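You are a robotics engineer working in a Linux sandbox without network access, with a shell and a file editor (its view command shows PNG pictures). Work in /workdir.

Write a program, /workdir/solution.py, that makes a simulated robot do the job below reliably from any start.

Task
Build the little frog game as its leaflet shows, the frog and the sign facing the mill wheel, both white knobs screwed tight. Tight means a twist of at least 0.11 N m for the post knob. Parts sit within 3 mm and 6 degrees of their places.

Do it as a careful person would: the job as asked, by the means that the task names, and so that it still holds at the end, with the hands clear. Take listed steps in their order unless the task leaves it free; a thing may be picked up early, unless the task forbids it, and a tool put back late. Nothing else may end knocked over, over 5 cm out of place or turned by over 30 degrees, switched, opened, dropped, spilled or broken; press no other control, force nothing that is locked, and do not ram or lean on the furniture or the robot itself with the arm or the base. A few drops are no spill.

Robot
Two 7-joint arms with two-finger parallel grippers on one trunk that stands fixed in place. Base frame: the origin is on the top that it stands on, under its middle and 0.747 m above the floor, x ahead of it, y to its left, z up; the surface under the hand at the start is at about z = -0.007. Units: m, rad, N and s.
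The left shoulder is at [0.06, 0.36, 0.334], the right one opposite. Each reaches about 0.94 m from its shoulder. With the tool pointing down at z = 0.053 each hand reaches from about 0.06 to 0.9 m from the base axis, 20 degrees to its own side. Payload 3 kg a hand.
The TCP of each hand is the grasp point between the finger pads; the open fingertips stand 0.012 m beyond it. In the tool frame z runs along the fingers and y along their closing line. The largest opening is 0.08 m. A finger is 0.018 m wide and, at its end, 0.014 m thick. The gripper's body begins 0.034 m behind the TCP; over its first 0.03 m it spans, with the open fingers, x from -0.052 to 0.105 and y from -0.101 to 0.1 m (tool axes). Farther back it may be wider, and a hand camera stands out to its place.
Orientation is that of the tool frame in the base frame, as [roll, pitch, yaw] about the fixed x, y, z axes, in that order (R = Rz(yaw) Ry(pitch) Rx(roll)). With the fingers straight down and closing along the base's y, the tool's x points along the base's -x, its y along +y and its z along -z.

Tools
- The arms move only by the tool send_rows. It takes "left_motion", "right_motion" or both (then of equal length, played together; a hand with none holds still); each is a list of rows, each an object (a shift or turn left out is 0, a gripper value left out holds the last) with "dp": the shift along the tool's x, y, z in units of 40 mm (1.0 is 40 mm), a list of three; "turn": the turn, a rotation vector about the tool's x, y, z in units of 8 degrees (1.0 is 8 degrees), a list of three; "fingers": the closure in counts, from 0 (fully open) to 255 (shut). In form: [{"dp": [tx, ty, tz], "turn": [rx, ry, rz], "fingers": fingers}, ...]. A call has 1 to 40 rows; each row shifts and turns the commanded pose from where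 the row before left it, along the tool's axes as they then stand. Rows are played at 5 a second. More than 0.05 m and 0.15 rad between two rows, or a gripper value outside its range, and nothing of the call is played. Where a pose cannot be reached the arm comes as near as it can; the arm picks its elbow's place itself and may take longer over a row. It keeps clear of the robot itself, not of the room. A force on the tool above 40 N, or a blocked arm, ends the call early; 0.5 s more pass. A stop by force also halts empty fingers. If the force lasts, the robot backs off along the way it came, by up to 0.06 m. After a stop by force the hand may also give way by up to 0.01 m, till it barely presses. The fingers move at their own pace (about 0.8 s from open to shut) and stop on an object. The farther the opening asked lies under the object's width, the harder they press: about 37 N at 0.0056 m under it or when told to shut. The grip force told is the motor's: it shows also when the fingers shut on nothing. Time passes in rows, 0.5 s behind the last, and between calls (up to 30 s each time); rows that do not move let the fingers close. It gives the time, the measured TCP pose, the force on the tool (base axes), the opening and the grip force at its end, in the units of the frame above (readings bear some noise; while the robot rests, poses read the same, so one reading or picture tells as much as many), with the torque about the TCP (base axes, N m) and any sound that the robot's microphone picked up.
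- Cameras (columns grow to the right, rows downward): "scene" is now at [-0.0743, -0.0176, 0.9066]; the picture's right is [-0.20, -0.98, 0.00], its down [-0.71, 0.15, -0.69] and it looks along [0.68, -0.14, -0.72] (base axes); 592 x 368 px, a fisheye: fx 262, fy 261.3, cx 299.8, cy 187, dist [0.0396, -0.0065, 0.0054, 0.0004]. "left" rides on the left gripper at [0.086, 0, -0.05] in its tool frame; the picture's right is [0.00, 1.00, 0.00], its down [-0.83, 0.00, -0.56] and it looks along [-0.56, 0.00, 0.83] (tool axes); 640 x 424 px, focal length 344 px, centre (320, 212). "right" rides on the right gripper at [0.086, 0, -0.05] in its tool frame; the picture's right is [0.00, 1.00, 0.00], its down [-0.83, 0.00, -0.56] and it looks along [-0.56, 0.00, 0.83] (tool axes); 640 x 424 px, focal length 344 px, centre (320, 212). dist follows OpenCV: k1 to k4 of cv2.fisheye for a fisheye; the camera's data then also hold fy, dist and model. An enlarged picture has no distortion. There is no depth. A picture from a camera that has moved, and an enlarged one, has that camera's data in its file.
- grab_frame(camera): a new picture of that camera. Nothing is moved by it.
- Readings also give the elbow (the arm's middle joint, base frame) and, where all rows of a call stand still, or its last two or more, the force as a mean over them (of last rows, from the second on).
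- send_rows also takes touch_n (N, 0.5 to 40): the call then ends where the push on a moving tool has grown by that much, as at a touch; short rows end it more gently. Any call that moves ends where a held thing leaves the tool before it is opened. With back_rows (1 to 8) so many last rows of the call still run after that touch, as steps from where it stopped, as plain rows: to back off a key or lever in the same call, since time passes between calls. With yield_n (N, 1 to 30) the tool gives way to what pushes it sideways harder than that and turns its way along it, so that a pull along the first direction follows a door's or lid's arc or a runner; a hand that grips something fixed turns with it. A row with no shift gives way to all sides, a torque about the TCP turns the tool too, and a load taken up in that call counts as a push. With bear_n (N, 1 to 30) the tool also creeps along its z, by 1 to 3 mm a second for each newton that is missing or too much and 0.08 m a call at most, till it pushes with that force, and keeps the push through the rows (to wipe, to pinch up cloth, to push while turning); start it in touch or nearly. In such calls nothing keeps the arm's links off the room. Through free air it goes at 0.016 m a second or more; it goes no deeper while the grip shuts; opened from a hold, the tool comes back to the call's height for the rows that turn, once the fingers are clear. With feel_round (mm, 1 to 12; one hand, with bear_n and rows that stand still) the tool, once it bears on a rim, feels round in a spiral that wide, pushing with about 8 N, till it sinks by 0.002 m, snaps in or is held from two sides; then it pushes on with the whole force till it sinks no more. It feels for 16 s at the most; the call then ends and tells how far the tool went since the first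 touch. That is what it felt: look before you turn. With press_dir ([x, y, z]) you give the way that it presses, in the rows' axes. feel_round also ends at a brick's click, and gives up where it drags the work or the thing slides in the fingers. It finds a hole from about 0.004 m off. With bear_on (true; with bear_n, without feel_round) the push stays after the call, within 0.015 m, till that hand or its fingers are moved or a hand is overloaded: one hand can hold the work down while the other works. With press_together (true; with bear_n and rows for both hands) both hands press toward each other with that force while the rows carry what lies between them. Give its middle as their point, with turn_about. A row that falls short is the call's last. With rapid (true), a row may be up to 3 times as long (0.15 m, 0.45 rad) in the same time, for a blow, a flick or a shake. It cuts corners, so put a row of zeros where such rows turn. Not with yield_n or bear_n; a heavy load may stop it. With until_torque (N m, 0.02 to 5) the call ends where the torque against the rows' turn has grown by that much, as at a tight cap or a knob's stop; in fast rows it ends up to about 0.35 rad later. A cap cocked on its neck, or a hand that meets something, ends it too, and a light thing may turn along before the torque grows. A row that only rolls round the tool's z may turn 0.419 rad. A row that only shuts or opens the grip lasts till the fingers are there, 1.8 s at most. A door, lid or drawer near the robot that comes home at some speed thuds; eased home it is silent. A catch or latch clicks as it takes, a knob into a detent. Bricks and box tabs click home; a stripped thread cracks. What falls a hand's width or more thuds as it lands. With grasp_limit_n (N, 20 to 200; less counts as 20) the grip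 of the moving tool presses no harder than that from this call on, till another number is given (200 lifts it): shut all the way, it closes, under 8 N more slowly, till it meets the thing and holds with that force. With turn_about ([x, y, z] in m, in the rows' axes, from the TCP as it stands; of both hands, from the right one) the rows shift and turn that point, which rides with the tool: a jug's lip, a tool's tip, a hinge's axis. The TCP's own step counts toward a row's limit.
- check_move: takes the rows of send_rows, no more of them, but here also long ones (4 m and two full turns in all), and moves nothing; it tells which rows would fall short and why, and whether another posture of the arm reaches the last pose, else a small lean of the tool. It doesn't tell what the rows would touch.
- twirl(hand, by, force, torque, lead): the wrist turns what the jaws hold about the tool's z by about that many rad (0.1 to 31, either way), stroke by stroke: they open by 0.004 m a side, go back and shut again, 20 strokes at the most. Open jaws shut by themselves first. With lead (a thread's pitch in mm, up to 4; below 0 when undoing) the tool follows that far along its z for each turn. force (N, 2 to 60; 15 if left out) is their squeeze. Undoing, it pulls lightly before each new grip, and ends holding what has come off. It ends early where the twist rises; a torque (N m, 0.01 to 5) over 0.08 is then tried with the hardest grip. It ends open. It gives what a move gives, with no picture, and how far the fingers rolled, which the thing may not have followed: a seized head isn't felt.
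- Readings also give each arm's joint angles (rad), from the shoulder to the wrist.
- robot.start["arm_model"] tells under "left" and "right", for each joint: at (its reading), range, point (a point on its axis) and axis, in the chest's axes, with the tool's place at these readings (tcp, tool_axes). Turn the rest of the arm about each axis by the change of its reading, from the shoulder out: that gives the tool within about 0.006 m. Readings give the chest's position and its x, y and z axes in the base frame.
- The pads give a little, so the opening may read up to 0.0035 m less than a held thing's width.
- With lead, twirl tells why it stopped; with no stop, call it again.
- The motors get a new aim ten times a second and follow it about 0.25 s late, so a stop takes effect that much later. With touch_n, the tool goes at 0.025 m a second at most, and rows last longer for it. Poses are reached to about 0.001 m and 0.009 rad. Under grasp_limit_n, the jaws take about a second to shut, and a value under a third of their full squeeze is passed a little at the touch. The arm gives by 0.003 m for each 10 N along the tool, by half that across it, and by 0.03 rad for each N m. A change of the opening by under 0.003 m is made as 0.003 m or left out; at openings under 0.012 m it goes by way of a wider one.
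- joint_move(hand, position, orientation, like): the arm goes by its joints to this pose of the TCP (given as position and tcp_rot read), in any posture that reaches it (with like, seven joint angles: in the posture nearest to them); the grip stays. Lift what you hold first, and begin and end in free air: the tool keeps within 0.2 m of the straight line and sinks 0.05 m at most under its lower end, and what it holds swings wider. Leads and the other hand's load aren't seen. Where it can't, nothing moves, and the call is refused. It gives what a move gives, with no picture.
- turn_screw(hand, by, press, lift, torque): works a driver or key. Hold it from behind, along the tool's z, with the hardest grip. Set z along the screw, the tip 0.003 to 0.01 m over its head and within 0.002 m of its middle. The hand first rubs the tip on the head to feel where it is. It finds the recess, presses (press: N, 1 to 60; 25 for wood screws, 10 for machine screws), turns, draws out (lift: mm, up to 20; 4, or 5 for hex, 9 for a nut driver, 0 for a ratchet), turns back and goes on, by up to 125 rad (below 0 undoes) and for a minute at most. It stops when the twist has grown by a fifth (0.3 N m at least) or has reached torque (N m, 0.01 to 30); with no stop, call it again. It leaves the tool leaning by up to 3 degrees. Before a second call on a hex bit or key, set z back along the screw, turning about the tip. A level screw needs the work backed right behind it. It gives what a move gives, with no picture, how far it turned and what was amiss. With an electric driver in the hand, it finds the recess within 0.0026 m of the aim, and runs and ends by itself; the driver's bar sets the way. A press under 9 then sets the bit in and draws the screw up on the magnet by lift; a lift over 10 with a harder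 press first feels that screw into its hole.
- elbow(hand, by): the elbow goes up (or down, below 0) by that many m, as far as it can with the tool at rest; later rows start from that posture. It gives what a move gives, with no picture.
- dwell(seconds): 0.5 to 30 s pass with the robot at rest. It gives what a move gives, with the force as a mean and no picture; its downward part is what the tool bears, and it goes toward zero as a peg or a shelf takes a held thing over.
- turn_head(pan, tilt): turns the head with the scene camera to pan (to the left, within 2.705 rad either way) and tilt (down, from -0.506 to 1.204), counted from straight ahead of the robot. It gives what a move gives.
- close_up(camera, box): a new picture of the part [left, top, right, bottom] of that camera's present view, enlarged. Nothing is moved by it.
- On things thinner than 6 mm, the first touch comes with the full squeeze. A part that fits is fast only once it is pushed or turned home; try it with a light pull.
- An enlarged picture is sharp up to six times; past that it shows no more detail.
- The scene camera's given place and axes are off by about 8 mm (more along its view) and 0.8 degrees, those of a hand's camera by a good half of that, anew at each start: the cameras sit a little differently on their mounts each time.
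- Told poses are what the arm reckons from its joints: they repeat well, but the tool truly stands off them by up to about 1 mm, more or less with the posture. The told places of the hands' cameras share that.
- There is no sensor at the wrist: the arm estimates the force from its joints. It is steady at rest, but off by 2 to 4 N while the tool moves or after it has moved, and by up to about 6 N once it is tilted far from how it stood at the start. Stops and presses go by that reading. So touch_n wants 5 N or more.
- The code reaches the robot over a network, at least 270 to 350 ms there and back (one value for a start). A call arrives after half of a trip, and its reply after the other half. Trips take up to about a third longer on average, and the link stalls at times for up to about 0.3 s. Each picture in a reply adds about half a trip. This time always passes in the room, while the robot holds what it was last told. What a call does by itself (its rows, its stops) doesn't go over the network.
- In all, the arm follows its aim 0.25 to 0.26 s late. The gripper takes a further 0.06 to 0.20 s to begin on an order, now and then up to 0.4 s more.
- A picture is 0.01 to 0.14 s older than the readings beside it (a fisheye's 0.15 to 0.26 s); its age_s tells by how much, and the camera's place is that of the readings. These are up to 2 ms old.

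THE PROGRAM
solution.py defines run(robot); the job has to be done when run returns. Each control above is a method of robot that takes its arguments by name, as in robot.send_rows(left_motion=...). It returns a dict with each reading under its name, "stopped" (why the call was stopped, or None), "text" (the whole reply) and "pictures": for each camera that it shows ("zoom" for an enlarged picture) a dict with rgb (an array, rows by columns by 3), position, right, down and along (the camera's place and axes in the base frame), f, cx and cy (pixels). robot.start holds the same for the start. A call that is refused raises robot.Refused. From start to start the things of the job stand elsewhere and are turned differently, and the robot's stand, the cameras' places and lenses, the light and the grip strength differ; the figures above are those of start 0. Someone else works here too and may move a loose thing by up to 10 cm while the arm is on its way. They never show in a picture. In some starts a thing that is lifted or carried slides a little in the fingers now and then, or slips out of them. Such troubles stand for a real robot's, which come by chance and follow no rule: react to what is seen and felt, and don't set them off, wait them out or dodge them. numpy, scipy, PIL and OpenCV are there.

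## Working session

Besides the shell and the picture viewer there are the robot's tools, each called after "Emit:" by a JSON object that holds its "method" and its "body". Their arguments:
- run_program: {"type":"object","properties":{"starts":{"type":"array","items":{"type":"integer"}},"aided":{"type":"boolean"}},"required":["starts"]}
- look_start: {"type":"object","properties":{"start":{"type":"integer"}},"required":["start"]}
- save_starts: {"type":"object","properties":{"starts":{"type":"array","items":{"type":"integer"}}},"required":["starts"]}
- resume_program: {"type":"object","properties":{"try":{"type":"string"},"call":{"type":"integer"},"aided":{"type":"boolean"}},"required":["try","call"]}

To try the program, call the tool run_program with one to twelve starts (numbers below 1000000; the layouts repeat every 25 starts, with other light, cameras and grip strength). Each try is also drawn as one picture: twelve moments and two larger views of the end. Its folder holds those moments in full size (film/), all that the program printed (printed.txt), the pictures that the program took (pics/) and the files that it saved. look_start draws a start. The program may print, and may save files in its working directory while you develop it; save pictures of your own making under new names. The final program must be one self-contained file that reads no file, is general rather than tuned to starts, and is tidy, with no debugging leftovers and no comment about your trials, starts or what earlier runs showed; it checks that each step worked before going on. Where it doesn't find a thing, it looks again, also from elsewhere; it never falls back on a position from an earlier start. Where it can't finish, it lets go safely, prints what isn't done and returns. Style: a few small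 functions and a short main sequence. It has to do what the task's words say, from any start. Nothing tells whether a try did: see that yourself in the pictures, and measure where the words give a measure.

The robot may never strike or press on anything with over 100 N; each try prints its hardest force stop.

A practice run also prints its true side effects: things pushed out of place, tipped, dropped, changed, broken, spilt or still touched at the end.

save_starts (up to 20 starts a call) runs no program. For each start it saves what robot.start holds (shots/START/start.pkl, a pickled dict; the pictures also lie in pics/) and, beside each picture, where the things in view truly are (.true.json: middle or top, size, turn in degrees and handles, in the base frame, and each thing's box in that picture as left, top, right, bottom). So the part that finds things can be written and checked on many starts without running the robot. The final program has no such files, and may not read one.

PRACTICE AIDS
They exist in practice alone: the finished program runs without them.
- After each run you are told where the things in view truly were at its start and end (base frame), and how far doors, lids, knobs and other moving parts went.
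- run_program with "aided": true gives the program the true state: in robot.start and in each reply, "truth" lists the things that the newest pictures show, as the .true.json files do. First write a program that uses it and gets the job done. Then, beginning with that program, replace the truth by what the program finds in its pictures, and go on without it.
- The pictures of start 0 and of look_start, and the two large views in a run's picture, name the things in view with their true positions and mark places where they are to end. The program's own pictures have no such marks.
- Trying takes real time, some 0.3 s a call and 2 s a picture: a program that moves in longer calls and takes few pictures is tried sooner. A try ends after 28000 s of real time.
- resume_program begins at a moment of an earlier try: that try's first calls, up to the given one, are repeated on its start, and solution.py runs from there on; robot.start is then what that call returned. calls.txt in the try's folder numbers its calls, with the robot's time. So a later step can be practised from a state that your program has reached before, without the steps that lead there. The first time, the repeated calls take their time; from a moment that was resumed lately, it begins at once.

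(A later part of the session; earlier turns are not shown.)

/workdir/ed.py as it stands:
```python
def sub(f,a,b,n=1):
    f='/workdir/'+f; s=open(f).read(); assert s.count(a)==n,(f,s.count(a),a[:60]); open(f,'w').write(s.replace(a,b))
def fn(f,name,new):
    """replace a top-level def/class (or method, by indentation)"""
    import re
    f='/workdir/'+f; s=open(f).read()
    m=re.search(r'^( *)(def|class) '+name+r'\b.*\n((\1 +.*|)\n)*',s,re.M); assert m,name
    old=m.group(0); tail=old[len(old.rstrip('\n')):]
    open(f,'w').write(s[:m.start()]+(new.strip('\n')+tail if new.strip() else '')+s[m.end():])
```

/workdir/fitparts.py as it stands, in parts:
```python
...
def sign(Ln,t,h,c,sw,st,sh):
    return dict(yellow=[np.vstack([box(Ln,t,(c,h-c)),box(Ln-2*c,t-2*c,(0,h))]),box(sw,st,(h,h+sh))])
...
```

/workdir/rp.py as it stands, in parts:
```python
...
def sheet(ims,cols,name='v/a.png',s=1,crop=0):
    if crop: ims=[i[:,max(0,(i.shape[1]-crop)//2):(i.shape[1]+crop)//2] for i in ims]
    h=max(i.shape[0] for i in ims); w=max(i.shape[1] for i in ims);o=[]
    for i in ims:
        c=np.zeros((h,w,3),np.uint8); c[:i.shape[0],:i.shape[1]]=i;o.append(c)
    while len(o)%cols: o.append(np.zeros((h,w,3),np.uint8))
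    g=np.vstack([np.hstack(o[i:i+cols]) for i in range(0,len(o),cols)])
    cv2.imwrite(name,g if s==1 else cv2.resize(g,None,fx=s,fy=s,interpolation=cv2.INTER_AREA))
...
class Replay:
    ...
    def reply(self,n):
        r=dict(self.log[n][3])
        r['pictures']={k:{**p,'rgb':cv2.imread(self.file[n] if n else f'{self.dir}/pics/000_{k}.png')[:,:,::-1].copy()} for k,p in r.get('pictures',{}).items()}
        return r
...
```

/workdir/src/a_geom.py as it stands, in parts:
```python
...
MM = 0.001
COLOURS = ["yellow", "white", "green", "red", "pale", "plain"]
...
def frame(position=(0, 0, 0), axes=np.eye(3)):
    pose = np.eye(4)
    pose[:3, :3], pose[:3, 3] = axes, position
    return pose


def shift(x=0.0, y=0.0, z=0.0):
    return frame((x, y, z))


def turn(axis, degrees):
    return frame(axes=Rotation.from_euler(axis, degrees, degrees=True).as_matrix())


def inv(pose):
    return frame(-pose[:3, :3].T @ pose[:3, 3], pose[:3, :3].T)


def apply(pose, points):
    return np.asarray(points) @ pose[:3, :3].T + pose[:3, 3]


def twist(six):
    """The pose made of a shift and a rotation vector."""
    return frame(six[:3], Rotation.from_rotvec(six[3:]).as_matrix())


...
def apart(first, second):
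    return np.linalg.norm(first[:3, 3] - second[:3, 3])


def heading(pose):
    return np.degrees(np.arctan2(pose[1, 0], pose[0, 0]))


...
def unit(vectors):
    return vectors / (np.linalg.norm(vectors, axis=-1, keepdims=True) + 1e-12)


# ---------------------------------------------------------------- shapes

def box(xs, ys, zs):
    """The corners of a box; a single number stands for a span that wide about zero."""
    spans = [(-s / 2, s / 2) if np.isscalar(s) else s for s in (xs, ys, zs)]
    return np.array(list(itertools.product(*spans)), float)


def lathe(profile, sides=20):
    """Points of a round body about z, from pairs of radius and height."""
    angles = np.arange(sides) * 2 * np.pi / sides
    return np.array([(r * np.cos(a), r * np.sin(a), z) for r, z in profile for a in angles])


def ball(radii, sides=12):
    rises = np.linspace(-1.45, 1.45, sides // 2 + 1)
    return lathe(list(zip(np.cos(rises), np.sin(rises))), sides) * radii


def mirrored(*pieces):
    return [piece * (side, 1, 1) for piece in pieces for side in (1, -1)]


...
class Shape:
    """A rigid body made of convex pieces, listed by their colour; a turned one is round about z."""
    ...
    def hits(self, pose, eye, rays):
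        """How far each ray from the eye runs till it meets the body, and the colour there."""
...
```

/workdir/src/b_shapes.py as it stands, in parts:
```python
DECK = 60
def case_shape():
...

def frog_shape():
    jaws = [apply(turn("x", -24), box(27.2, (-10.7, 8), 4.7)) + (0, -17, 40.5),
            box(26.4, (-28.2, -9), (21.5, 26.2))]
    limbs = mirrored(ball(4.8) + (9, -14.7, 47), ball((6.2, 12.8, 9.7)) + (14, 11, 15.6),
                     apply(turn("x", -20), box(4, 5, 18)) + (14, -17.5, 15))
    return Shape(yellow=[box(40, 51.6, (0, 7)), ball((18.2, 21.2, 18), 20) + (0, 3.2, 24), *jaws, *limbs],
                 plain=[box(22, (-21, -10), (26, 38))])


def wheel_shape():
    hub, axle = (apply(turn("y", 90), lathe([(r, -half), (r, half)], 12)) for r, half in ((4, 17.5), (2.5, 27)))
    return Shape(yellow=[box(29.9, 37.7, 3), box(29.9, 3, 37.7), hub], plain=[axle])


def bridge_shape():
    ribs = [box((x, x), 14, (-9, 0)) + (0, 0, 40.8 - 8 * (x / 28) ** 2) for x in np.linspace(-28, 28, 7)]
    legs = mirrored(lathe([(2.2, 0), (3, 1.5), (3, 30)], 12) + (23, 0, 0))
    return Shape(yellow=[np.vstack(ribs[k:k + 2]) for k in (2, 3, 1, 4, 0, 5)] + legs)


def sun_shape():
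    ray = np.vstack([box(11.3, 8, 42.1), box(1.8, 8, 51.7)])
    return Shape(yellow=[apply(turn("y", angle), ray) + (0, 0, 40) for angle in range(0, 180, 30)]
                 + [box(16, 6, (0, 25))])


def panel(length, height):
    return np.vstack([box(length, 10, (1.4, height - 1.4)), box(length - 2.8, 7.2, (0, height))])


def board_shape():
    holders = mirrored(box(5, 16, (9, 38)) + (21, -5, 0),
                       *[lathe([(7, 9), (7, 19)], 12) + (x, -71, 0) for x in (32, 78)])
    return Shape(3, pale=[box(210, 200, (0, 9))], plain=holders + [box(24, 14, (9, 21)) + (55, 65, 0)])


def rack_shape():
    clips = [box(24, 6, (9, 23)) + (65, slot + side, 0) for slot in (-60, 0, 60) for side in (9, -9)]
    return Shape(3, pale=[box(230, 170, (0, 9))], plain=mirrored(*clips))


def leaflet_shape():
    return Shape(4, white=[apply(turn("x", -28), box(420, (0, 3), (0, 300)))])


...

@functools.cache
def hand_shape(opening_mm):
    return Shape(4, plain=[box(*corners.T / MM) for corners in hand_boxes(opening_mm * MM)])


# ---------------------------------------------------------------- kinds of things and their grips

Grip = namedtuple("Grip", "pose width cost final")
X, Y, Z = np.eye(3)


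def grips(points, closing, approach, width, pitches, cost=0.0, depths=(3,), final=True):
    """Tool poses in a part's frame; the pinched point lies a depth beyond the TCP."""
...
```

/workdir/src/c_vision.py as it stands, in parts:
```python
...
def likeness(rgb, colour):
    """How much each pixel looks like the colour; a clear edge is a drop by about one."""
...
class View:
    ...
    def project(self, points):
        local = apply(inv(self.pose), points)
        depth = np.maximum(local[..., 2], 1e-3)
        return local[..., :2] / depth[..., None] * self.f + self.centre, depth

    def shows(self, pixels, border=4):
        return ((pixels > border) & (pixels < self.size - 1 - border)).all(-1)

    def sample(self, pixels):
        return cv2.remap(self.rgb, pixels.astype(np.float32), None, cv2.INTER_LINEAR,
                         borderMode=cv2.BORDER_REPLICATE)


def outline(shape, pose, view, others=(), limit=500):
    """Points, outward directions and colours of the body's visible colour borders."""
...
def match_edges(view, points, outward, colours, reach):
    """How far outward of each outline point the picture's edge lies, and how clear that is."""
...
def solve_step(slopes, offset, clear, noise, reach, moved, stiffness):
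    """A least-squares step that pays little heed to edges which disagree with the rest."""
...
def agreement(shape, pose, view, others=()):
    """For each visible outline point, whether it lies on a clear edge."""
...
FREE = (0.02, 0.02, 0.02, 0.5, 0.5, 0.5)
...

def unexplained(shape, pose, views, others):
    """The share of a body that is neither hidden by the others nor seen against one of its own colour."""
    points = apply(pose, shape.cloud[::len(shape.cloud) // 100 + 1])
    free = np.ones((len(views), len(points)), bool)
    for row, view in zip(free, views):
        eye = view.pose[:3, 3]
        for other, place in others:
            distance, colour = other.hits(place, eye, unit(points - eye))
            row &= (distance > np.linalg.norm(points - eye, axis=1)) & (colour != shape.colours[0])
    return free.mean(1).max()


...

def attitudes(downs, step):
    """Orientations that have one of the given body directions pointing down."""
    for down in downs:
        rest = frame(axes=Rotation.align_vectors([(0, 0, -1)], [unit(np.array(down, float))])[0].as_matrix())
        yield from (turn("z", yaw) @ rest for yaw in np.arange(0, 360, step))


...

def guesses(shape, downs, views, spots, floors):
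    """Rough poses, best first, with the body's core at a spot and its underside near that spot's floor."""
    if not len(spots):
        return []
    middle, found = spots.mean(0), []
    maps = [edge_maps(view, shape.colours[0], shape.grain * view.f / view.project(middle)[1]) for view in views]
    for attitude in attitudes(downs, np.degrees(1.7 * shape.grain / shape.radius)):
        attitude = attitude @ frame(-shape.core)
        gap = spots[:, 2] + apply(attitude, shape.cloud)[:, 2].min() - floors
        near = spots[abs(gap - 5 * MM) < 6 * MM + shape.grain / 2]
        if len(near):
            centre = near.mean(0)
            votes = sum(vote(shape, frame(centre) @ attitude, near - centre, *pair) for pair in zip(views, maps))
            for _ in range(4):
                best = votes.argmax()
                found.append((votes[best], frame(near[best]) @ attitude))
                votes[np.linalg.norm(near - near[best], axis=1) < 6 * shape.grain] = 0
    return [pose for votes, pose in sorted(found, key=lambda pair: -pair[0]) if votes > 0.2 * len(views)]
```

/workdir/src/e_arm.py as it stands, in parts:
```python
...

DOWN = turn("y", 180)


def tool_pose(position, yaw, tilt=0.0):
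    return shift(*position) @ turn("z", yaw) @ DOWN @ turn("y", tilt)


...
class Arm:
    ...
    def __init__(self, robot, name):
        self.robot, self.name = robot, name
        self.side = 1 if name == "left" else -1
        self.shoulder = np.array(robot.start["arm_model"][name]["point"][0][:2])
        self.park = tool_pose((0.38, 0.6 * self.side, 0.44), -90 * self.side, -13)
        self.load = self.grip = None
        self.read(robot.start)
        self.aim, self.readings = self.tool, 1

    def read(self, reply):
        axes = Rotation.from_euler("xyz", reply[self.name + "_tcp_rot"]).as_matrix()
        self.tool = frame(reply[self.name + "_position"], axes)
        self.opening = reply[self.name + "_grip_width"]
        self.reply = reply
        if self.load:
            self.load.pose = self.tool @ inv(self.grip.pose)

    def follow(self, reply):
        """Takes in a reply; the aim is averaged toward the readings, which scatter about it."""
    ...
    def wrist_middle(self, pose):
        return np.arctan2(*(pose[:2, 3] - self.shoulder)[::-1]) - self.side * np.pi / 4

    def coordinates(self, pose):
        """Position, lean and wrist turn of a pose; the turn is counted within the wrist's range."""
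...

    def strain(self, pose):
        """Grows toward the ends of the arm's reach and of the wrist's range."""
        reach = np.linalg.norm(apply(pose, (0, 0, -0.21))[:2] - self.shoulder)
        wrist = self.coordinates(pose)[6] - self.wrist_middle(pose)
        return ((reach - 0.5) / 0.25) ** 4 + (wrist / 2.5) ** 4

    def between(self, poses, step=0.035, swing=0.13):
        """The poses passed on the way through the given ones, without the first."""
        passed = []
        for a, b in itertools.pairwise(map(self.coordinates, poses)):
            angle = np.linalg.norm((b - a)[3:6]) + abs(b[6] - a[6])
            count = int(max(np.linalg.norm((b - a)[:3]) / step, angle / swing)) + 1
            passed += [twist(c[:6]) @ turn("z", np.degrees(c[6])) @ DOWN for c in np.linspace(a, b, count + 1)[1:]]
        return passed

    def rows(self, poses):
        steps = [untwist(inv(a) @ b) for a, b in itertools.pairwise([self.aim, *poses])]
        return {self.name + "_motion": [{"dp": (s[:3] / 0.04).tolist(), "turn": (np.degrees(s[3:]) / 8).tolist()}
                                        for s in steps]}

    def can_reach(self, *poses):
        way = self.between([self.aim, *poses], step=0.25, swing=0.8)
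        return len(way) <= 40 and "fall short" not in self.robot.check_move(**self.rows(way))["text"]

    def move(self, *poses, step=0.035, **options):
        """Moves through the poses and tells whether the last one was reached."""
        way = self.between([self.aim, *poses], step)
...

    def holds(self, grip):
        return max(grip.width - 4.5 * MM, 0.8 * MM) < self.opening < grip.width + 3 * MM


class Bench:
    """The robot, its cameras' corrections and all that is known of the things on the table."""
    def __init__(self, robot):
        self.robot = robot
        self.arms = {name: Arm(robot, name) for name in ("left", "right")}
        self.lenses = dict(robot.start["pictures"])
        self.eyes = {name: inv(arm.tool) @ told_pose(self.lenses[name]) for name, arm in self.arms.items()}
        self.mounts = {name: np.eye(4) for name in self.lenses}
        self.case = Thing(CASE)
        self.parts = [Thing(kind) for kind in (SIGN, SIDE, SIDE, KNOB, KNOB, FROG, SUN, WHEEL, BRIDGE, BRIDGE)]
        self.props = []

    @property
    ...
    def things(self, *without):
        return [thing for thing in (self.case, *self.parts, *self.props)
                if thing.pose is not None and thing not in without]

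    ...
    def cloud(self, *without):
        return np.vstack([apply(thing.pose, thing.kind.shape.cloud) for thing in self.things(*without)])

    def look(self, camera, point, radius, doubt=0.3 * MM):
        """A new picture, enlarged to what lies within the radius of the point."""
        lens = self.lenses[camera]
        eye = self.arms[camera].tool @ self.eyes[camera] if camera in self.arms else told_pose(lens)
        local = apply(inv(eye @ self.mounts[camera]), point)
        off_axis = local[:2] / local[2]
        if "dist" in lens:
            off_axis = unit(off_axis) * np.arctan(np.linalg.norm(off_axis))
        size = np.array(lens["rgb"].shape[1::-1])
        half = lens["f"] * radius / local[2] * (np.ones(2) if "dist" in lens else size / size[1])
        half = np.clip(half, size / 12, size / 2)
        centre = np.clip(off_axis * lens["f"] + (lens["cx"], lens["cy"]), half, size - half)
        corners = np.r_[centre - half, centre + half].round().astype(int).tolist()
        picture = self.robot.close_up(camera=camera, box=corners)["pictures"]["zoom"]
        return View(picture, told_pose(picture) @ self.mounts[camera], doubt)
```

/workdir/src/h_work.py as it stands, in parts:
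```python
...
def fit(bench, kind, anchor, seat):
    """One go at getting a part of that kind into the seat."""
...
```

```bash
cd /workdir && cp -r src src_008 && cat > e1.py <<'E'
from ed import *
# ---- geometry
sub('src/a_geom.py','''def heading(pose):''','''def angle_between(first, second):
    return np.degrees(np.arccos(np.clip((np.sum(first[:3, :3] * second[:3, :3]) - 1) / 2, -1, 1)))


def heading(pose):''')
sub('src/a_geom.py','''

# ---------------------------------------------------------------- shapes
''','''

def square_to(vector, axis):
    """The direction nearest to the vector's that is square to the axis."""
    return unit(vector - vector @ unit(axis) * unit(axis))


def spanned(x, z):
    """The axes that have x exactly and z as nearly as can be."""
    return np.column_stack([unit(x), unit(np.cross(z, x)), square_to(z, x)])


# ---------------------------------------------------------------- shapes
''')
# ---- shapes
fn('src/b_shapes.py','frog_shape','''
def frog_shape():
    base = np.vstack([box(37.6, 49.2, (0, 8.2)), box(40, 51.6, (1.2, 8.2))])
    jaws = [apply(turn("x", -24), box(27.2, (-10.7, 8), 4.7)) + (0, -17, 41.7),
            box(26.4, (-28.2, -9), (22.7, 27.4))]
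    limbs = mirrored(ball(4.8) + (9, -14.7, 48.2), ball((6.2, 12.8, 9.7)) + (14, 11, 16.8),
                     apply(turn("x", -20), box(4, 5, 18)) + (14, -17.5, 16.2))
    return Shape(yellow=[base, ball((18.2, 21.2, 18), 20) + (0, 3.2, 25.2), *jaws, *limbs],
                 plain=[box(22, (-21, -10), (27, 39))])
''')
s=open('src/b_shapes.py').read()
s=s[:s.index('# ---------------------------------------------------------------- kinds of things')].rstrip('\n')+'''


FOREARM = Shape(20, plain=[box((-55, 400), 190, 120)])


# ---------------------------------------------------------------- kinds of things and their grips

Grip = namedtuple("Grip", "pose width cost final play", defaults=(True, 4.5 * MM))
X, Y, Z = np.eye(3)


def grips(point, closing, approach, width, pitches, cost=0.0, depths=(3,), final=True, aside=0):
    """Tool poses in a part's frame; the pinched point lies a depth beyond the TCP, and maybe aside of it."""
    axes = np.column_stack([np.cross(closing, approach), closing, approach])
    return [Grip(frame(np.multiply(point, MM), axes) @ turn("y", pitch)
                 @ shift(aside * np.sign(pitch) * MM, 0, -depth * MM) @ turn("z", flip),
                 width * MM, cost + 0.03 * depth, final)
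            for pitch, flip, depth in itertools.product(pitches, (0, 180), depths)]


def all_round(some, twins):
    return [grip._replace(pose=twin @ grip.pose) for twin in twins for grip in some]


@dataclass(eq=False)
class Kind:
    """What is known of a sort of thing.

    twins: moves that leave it as it is. look_alikes: moves that may go unnoticed at a glance.
    usual and fallen: directions in it that may point down. entry: how deep it goes into its seat.
    rigid: along which of its axes it has a place; it may spin about a single one.
    """
    name: str
    shape: Shape
    grips: tuple = ()
    twins: tuple = (np.eye(4),)
    look_alikes: tuple = (np.eye(4),)
    usual: tuple = (-Z,)
    fallen: tuple = ()
    entry: float = 0.0
    rigid: tuple = (1, 1, 1)


BOTH_WAYS = (np.eye(4), turn("z", 180))
EITHER_EDGE = (np.eye(4), shift(z=40 * MM) @ turn("x", 180))
PADDLES = [turn("x", angle) for angle in range(0, 360, 90)]
SPINS = [turn("z", angle) for angle in range(0, 360, 15)]
LEANS = range(-45, 46, 15)
HALF_ROUND = range(-90, 91, 15)
AROUND = range(-180, 180, 15)

CASE = Kind("case", case_shape())
BOARD = Kind("figure board", board_shape())
RACK = Kind("panel rack", rack_shape())
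LEAFLET = Kind("leaflet", leaflet_shape())
FROG = Kind(
    "frog", frog_shape(), entry=6 * MM, look_alikes=BOTH_WAYS,
    grips=grips((0, 4, 24), X, -Z, 39, AROUND, 0, (3, 8)) + grips((0, -2, 25), Y, -Z, 53, AROUND, 0.4, (3, 8))
    + [grip for x in (-10, 0, 10) for grip in grips((x, 0, 4), Y, Z, 52, AROUND, 0.7, final=False)],
    fallen=[(0.4, 0, -1), (-0.4, 0, -1), (0, 0.4, -1), (0, -0.4, -1), X, -X, Y, -Y, (0, 0.35, 1)])
WHEEL = Kind(
    "mill wheel", wheel_shape(), entry=7.5 * MM, rigid=(1, 0, 0),
    twins=[a @ b for a in BOTH_WAYS for b in PADDLES], look_alikes=[turn("x", angle) for angle in (-15, 15, 45)],
    grips=all_round(grips((0, 0, 15), Y, -Z, 3, LEANS), PADDLES) + grips((0, 0, 0), X, -Z, 54, AROUND, 1.2),
    usual=[(0, 0.27, -1)], fallen=[-Z, (0, 1, -1), (0.84, 0, -0.54), (0.74, 0.47, -0.47)])
BRIDGE = Kind(
    "bridge", bridge_shape(), entry=12 * MM, twins=BOTH_WAYS,
    grips=grips((0, 0, 35), Y, -Z, 14, HALF_ROUND)
    + all_round(grips((17, 0, 33), Y, -Z, 14, HALF_ROUND, 0.5), BOTH_WAYS)
    + grips((0, 0, 35), Y, Z, 14, (0,), 0.5, final=False)
    + grips((0, 0, 28.5), X, -Z, 56, AROUND, 0.4, (3, 7), final=False)
    + all_round(grips((0, 0, 28.5), X, Y, 56, (-45, -30, -15, 15, 30, 45), 0.5, (8,), False, aside=5), BOTH_WAYS)
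    + grips((0, 0, 36.3), Z, Y, 9, AROUND, 0.6, (3, 7), final=False)
    + all_round(grips((23, 0, 12), X, Y, 6, AROUND, 3, (3, 7), final=False), BOTH_WAYS),
    usual=[-Z, Y], fallen=[(0.25, 0, -1), (0.3, 1, 0), (-0.3, 1, 0), (0, 1, 0.4), (0, 1, -0.4), Z])
SIDE = Kind(
    "side panel", Shape(yellow=[panel(193.7, 40)]), entry=42 * MM,
    twins=[a @ b for a in BOTH_WAYS for b in EITHER_EDGE],
    grips=all_round([grip for x in range(-45, 46, 15)
                     for grip in grips((x, 0, 30), Y, -Z, 10, LEANS, (x / 20) ** 2)
                     + grips((x, 0, 20), Z, Y, 40, (0,), (x / 20) ** 2, (3, 9), final=False)], EITHER_EDGE),
    fallen=[Y])
SIGN = Kind(
    "sign", Shape(yellow=[panel(212.8, 98), box(22, 12, (98, 110))]), entry=100 * MM,
    grips=grips((0, 0, 102), Y, -Z, 12, LEANS)
    + all_round(grips((23, 0, 88), Y, -Z, 10, LEANS, 2) + grips((0, 0, 108), X, Y, 22, (0,), 0, (8,), False), BOTH_WAYS),
    fallen=[Y])
SUN = Kind(
    "sun", sun_shape(), entry=12 * MM, twins=BOTH_WAYS,
    grips=grips((0, 0, 40), Y, -Z, 8, HALF_ROUND, -0.3, (13, 22))
    + all_round(grips((0, 0, 40), X, Y, 51.7, LEANS, 0.5, (10,), aside=7.5), BOTH_WAYS),
    fallen=[Y, (0, 1, 0.3), (0, 1, -0.3)])
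FROM_THE_TOP = all_round(grips((0, 0, 18), Y, -Z, 32, (0,), 0, (6,)), SPINS[:12])
KNOB = Kind(
    "knob", Shape(turned=True, white=[lathe([(16, 0), (16, 21.7), (13.3, 26), (7, 30.4), (1, 32)], 24)]),
    entry=11.5 * MM, twins=SPINS[::2], rigid=(0, 0, 1),
    grips=FROM_THE_TOP + all_round(grips((0, 0, 14), Y, -Z, 32, set(AROUND) - {0}, 0.3), SPINS[:12]),
    usual=[(0, 0.2, -1)], fallen=[(0, 0.5, -1), Y, (0, 0.5, 1)])


def corners(kind):
    return box(*kind.shape.bounds.T) * kind.rigid


def misfit(kind, pose, goal):
    """How far the corners of a thing are from where they would be at the goal."""
    return min(np.linalg.norm(apply(pose, corners(kind)) - apply(goal @ twin, corners(kind)), axis=1).max()
               for twin in kind.twins)


@dataclass(eq=False)
class Thing:
    kind: Kind
    pose: np.ndarray = None
    lost_at: np.ndarray = None

    @property
    def middle(self):
        return apply(self.pose, self.kind.shape.middle)

    def lose(self):
        self.lost_at, self.pose = self.middle, None


@dataclass(eq=False)
class Seat:
    """Where on another thing, its anchor, a part of some kind belongs, and the part that sits there."""
    kind: Kind
    anchor: Thing
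    place: np.ndarray
    part: Thing = None
    tries: int = 0

    @property
    def goal(self):
        return self.anchor.pose @ self.place


def leaflet_seats(case, sign):
    """The seats in the order in which the leaflet fills them."""
    def on_deck(kind, x, y, z=0.0, yaw=0):
        return Seat(kind, case, shift(x * MM, y * MM, (DECK + z) * MM) @ turn("z", yaw))

    return [on_deck(FROG, 0, 35), on_deck(WHEEL, 0, -55, 24.5),
            on_deck(BRIDGE, 70, -55), on_deck(BRIDGE, -70, -55),
            on_deck(SIDE, 118, 0, yaw=90), on_deck(SIDE, -118, 0, yaw=90),
            on_deck(SIGN, 0, 108), Seat(SUN, sign, shift(z=98 * MM)),
            on_deck(KNOB, 118, 108, 100), on_deck(KNOB, -118, 108, 100)]
'''
open('src/b_shapes.py','w').write(s)

# ---- vision
fn('src/c_vision.py','refine','''
def refine(shape, start, views, others=(), reach=6 * MM, slack=FREE, pivot=None):
    """Moves a pose, within its slack about a pivot in the body, till the outline lies on edges.

    Gives the new pose and the share of the visible outline that the pictures bear out.
    """
    pivot = frame(shape.middle) if pivot is None else pivot
    axes = (start @ pivot)[:3, :3]
    slack = np.minimum(slack, (1, 1, 1, 1, 1, 1e-4 if shape.turned else 1))
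    stiffness = 1 / np.square(np.r_[slack, np.repeat([view.doubt for view in views], 3)])
    moved, seen = np.zeros(len(stiffness)), [start] * len(views)
    for reach in np.geomspace(reach, 1.2 * MM, 2 + int(2.5 * np.log(reach / MM))):
        rows = []
        for own, view, place in zip(np.eye(len(views)), views, seen):
            points, outward, colours = outline(shape, place, view, others)
            if len(points):
                levers = np.cross(points - (place @ pivot)[:3, 3], outward)
                found = match_edges(view, points, outward, colours, reach)
                rows.append(np.column_stack([outward @ axes, levers @ axes, np.kron(own, outward), *found]))
        if not rows:
            return start, 0.0
        rows = np.vstack(rows)
        moved += solve_step(rows[:, :-3], *rows[:, -3:].T, reach, moved, stiffness)
        pose = start @ pivot @ twist(moved[:6]) @ inv(pivot)
        seen = [frame(own) @ pose for own in moved[6:].reshape(-1, 3)]
    marks = np.concatenate([agreement(shape, place, view, others) for view, place in zip(views, seen)])
    return pose, marks.sum() / (len(marks) + 5)


def best_fit(fits):
    return max(fits, key=lambda fit: fit[1], default=(None, 0.0))
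''')
fn('src/c_vision.py','unexplained','''
def in_plain_sight(points, eye, others, colour=None):
    """Which points are neither hidden by the other bodies nor seen against a piece of that colour."""
    free = np.ones(len(points), bool)
    for other, place in others:
        distance, behind = other.hits(place, eye[:3, 3], unit(points - eye[:3, 3]))
        free &= (distance > np.linalg.norm(points - eye[:3, 3], axis=1)) & (behind != colour)
    return free


def share_in_sight(shape, pose, eyes, others):
    points = apply(pose, shape.cloud[::len(shape.cloud) // 100 + 1])
    return max(in_plain_sight(points, eye, others, shape.colours[0]).mean() for eye in eyes)


def lettered_side_front(pose, views, others):
    """The sign's pose, turned round if need be so that its red lettering faces along its -y."""
    verdict = 0.0
    for view in views:
        toward = unit(apply(inv(pose), view.pose[:3, 3]) - SIGN.shape.middle)[1]
        points = apply(pose, np.mgrid[-60:61:3, 5:6, 33:66:3].reshape(3, -1).T * (MM, np.sign(toward) * MM, MM))
        pixels = view.project(points[in_plain_sight(points, view.pose, others)])[0]
        pixels = pixels[view.shows(pixels)]
        if len(pixels) > 100 and abs(toward) > 0.15:
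            redness = likeness(view.sample(pixels[None]), COLOURS.index("red"))
            lettered = np.mean(redness > np.percentile(redness, 30) + 0.6) > 0.08
            verdict += len(pixels) * (-toward if lettered else toward)
    return pose if verdict >= 0 else pose @ turn("z", 180)
''')
sub('src/c_vision.py','''def attitudes(downs, step):''','''@functools.cache
def any_way_up(kind):
    """Directions in a part, such that one of them points nearly down however it lies."""
    heights = np.array([apply(twin, box(*kind.shape.bounds.T)) - kind.shape.middle for twin in kind.twins])
    downs = np.array([-Z])
    for down in unit(ball(1, 72)):
        if abs((heights @ downs.T).transpose(2, 0, 1) - heights[0] @ down).max(2).min() > 3 * kind.shape.grain:
            downs = np.vstack([downs, down])
    return downs


def attitudes(downs, step):''')
sub('src/c_vision.py','''def guesses(shape, downs, views, spots, floors):
    """Rough poses, best first, with the body's core at a spot and its underside near that spot's floor."""''',
'''def guesses(shape, downs, views, spots, floors, perch=10 * MM):
    """Rough poses, best first, with the body's core at a spot and its underside at most perch over the floor."""''')
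sub('src/c_vision.py','abs(gap - 5 * MM) < 6 * MM + shape.grain / 2','abs(gap - perch / 2) < perch / 2 + MM + shape.grain / 2')

# ---- arm
sub('src/e_arm.py','''        self.shoulder = np.array(robot.start["arm_model"][name]["point"][0][:2])
''','''        self.shoulder = np.add(robot.start["arm_model"][name]["point"][1], robot.start["chest position"])
''')
sub('src/e_arm.py','''        self.reply = reply
''','''        self.squeezing = reply[self.name + "_gripper_force"] > 5
        self.elbow = np.array(reply[self.name + "_elbow"])
''')
sub('src/e_arm.py','np.arctan2(*(pose[:2, 3] - self.shoulder)[::-1])','np.arctan2(*(pose[:3, 3] - self.shoulder)[1::-1])')
fn('src/e_arm.py','strain','''
    def strain(self, pose):
        """Grows toward the ends of the arm's reach and of the wrist's range."""
        reach = np.linalg.norm((apply(pose, FLANGE) - self.shoulder)[:2])
        wrist = self.coordinates(pose)[6] - self.wrist_middle(pose)
        return ((reach - 0.5) / 0.25) ** 4 + (max(0, 0.34 - reach) / 0.06) ** 2 + (wrist / 2.5) ** 4

    def posture(self, tool):
        """Where wrist and elbow are for a pose of the tool, with the elbow as high as it goes."""
        flange, elbow = apply(tool, FLANGE), self.shoulder + UPPER_ARM * Z
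        for _ in range(3):
            offset = 0.088 * square_to(elbow - flange, tool[:3, 2])
            wrist = flange + offset * np.sign(offset @ (self.shoulder - flange))
            line = wrist - self.shoulder
            along = min(UPPER_ARM, (UPPER_ARM ** 2 - LOWER_ARM ** 2 + line @ line) / (2 * np.linalg.norm(line)))
            elbow = self.shoulder + along * unit(line) + np.sqrt(UPPER_ARM ** 2 - along ** 2) * square_to(Z, line)
        return wrist, elbow

    def forearm(self, tool):
        wrist, elbow = self.posture(tool)
        return frame(wrist, spanned(elbow - wrist, Z)) @ shift(y=0.04 * self.side)

    def raise_elbow(self):
        if np.linalg.norm(self.posture(self.tool)[1] - self.elbow) > 0.04:
            self.follow(self.robot.elbow(hand=self.name, by=0.2))
''')
sub('src/e_arm.py','''DOWN = turn("y", 180)
''','''DOWN = turn("y", 180)
FLANGE = (0, 0, -0.21)
UPPER_ARM, LOWER_ARM = 0.327, 0.393
''')
fn('src/e_arm.py','holds','''
    def holds(self, grip):
        return self.opening > 0.8 * MM and abs(self.opening + 0.8 * MM - grip.width) < grip.play
''')
sub('src/e_arm.py','''        self.props = []
''','''        self.sign = self.parts[0]
        self.seats = leaflet_seats(self.case, self.sign)
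        self.props, self.tried = [], []
''')
fn('src/e_arm.py','bodies','''
    def loose(self):
        return [part for part in self.parts if all(seat.part is not part for seat in self.seats)]

    def empty_seats(self):
        return [seat for seat in self.seats if not seat.part]

    def bodies(self, *without):
        """The shapes and poses of all that can hide something."""
        bodies = [(thing.kind.shape, thing.pose) for thing in self.things(*without)]
        for arm in self.arms.values():
            bodies += [(hand_shape(round(arm.opening / MM)), arm.tool), (FOREARM, arm.forearm(arm.tool))]
        return bodies
''')
sub('src/e_arm.py','''    def look(self, camera''','''    def aimed(self, arm, point, yaw, tilt, distance):
        """The pose of the tool from which its camera looks at the point; at a yaw of 90 it looks inward."""
        tool = tool_pose((0, 0, 0), -arm.side * yaw, tilt)
        return frame(point - apply(tool @ self.eyes[arm.name], (0, -0.025, distance))) @ tool

    def look(self, camera''')
E
python e1.py && cat > t2.py <<'E'
exec(open('rp.py').read())
r=Replay('008_start5')
am=r.start['arm_model']; print(am['left']['point'][:2], r.start['chest position'])
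b=Bench(r)
def fk(h,q):
    m=am[h]; T=np.eye(4); out=[]
    for at,p,ax,a in zip(m['at'],m['point'],m['axis'],q):
        out.append(apply(T,p)+r.start['chest position']); 
        T=T@frame(p)@twist(np.r_[0,0,0,np.array(ax)*(a-at)])@frame(-np.array(p))
    return out
for n in [0,46,62,127,215,265,324,359,393,411]:
    rep=r.log[n][3]
    for h,a in b.arms.items():
        a.read(rep); w,e=a.posture(a.tool); P=fk(h,rep[h+'_joint angles'])
        if n==0 or apart(a.tool,a.park)>0.05: print(n,h,'wrist',np.round((w-P[5])*1e3),'elbow',np.round((e-a.elbow)*1e3))
for k in (FROG,WHEEL,BRIDGE,SIDE,SIGN,SUN,KNOB):
    t=time.time(); print(k.name,len(any_way_up(k)),round(time.time()-t,1),len(k.grips))
print(len(hand_shape(20).cloud))
E
python t2.py
```

```text
[[0.06, 0.36, 0.0], [0.06, 0.36, 0.0]] [-0.0001, 0.0, 0.334]
0 left wrist [0. 2. 3.] elbow [1. 7. 1.]
0 right wrist [ 1. -4.  3.] elbow [  2. -17.   0.]Traceback (most recent call last):
  File "/workdir/t2.py", line 14, in <module>
    a.read(rep); w,e=a.posture(a.tool); P=fk(h,rep[h+'_joint angles'])
    ~~~~~~^^^^^
  File "<string>", line 693, in read
KeyError: 'left_tcp_rot'
```

```bash
cd /workdir && sed -i 's/^    rep=r.log\[n\]\[3\]/    while "left_tcp_rot" not in r.log[n][3]: n+=1\n    rep=r.log[n][3]/' t2.py && cat >> t2.py <<'E'
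ims=[]
for n in [62,215,359,393]:
    m=n
    while r.log[m][2].get('camera')!='scene': m-=1
    k=m
    while "left_tcp_rot" not in r.log[k][3]: k-=1
    for a in b.arms.values(): a.read(r.log[k][3])
    v=r.view(m,r.snaps[0]['mounts']); im=np.uint8(v.rgb[:,:,::-1]).copy()
    for a in b.arms.values():
        for sh,T,c in ((FOREARM,a.forearm(a.tool),(0,255,0)),(hand_shape(20),a.tool,(255,255,0))):
            u,d=v.project(apply(T,sh.edges[:,0]))
            for p in u[v.shows(u)]: cv2.circle(im,(int(p[0]),int(p[1])),2,c,-1)
    ims.append(im)
sheet(ims,4,s=0.7)
E
OMP_NUM_THREADS=1 python t2.py
```

```text
[[0.06, 0.36, 0.0], [0.06, 0.36, 0.0]] [-0.0001, 0.0, 0.334]
0 left wrist [0. 2. 3.] elbow [1. 7. 1.]
0 right wrist [ 1. -4.  3.] elbow [  2. -17.   0.]
47 right wrist [  7. -21.   2.] elbow [ 19. -33.   4.]
63 right wrist [ 6. -5.  2.] elbow [ 3. -5.  2.]
128 right wrist [-73. -35. -17.] elbow [  3. -43.  12.]
216 right wrist [ 3. -1.  3.] elbow [ 5. -4.  2.]
266 right wrist [-12.   3.   3.] elbow [-26.   6.   2.]
325 left wrist [ -7. -12.   3.] elbow [-14. -22.   3.]
360 left wrist [-3. -2.  3.] elbow [-9. -5.  1.]
394 right wrist [0. 0. 3.] elbow [-0. -3.  1.]
412 right wrist [ 21. -47.   2.] elbow [ 57. -60.  12.]
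frog 169 0.0 336
mill wheel 17 0.0 104
bridge 46 0.0 488
side panel 15 0.0 252
sign 89 0.0 46
sun 51 0.0 80
knob 10 0.0 576
4996
```

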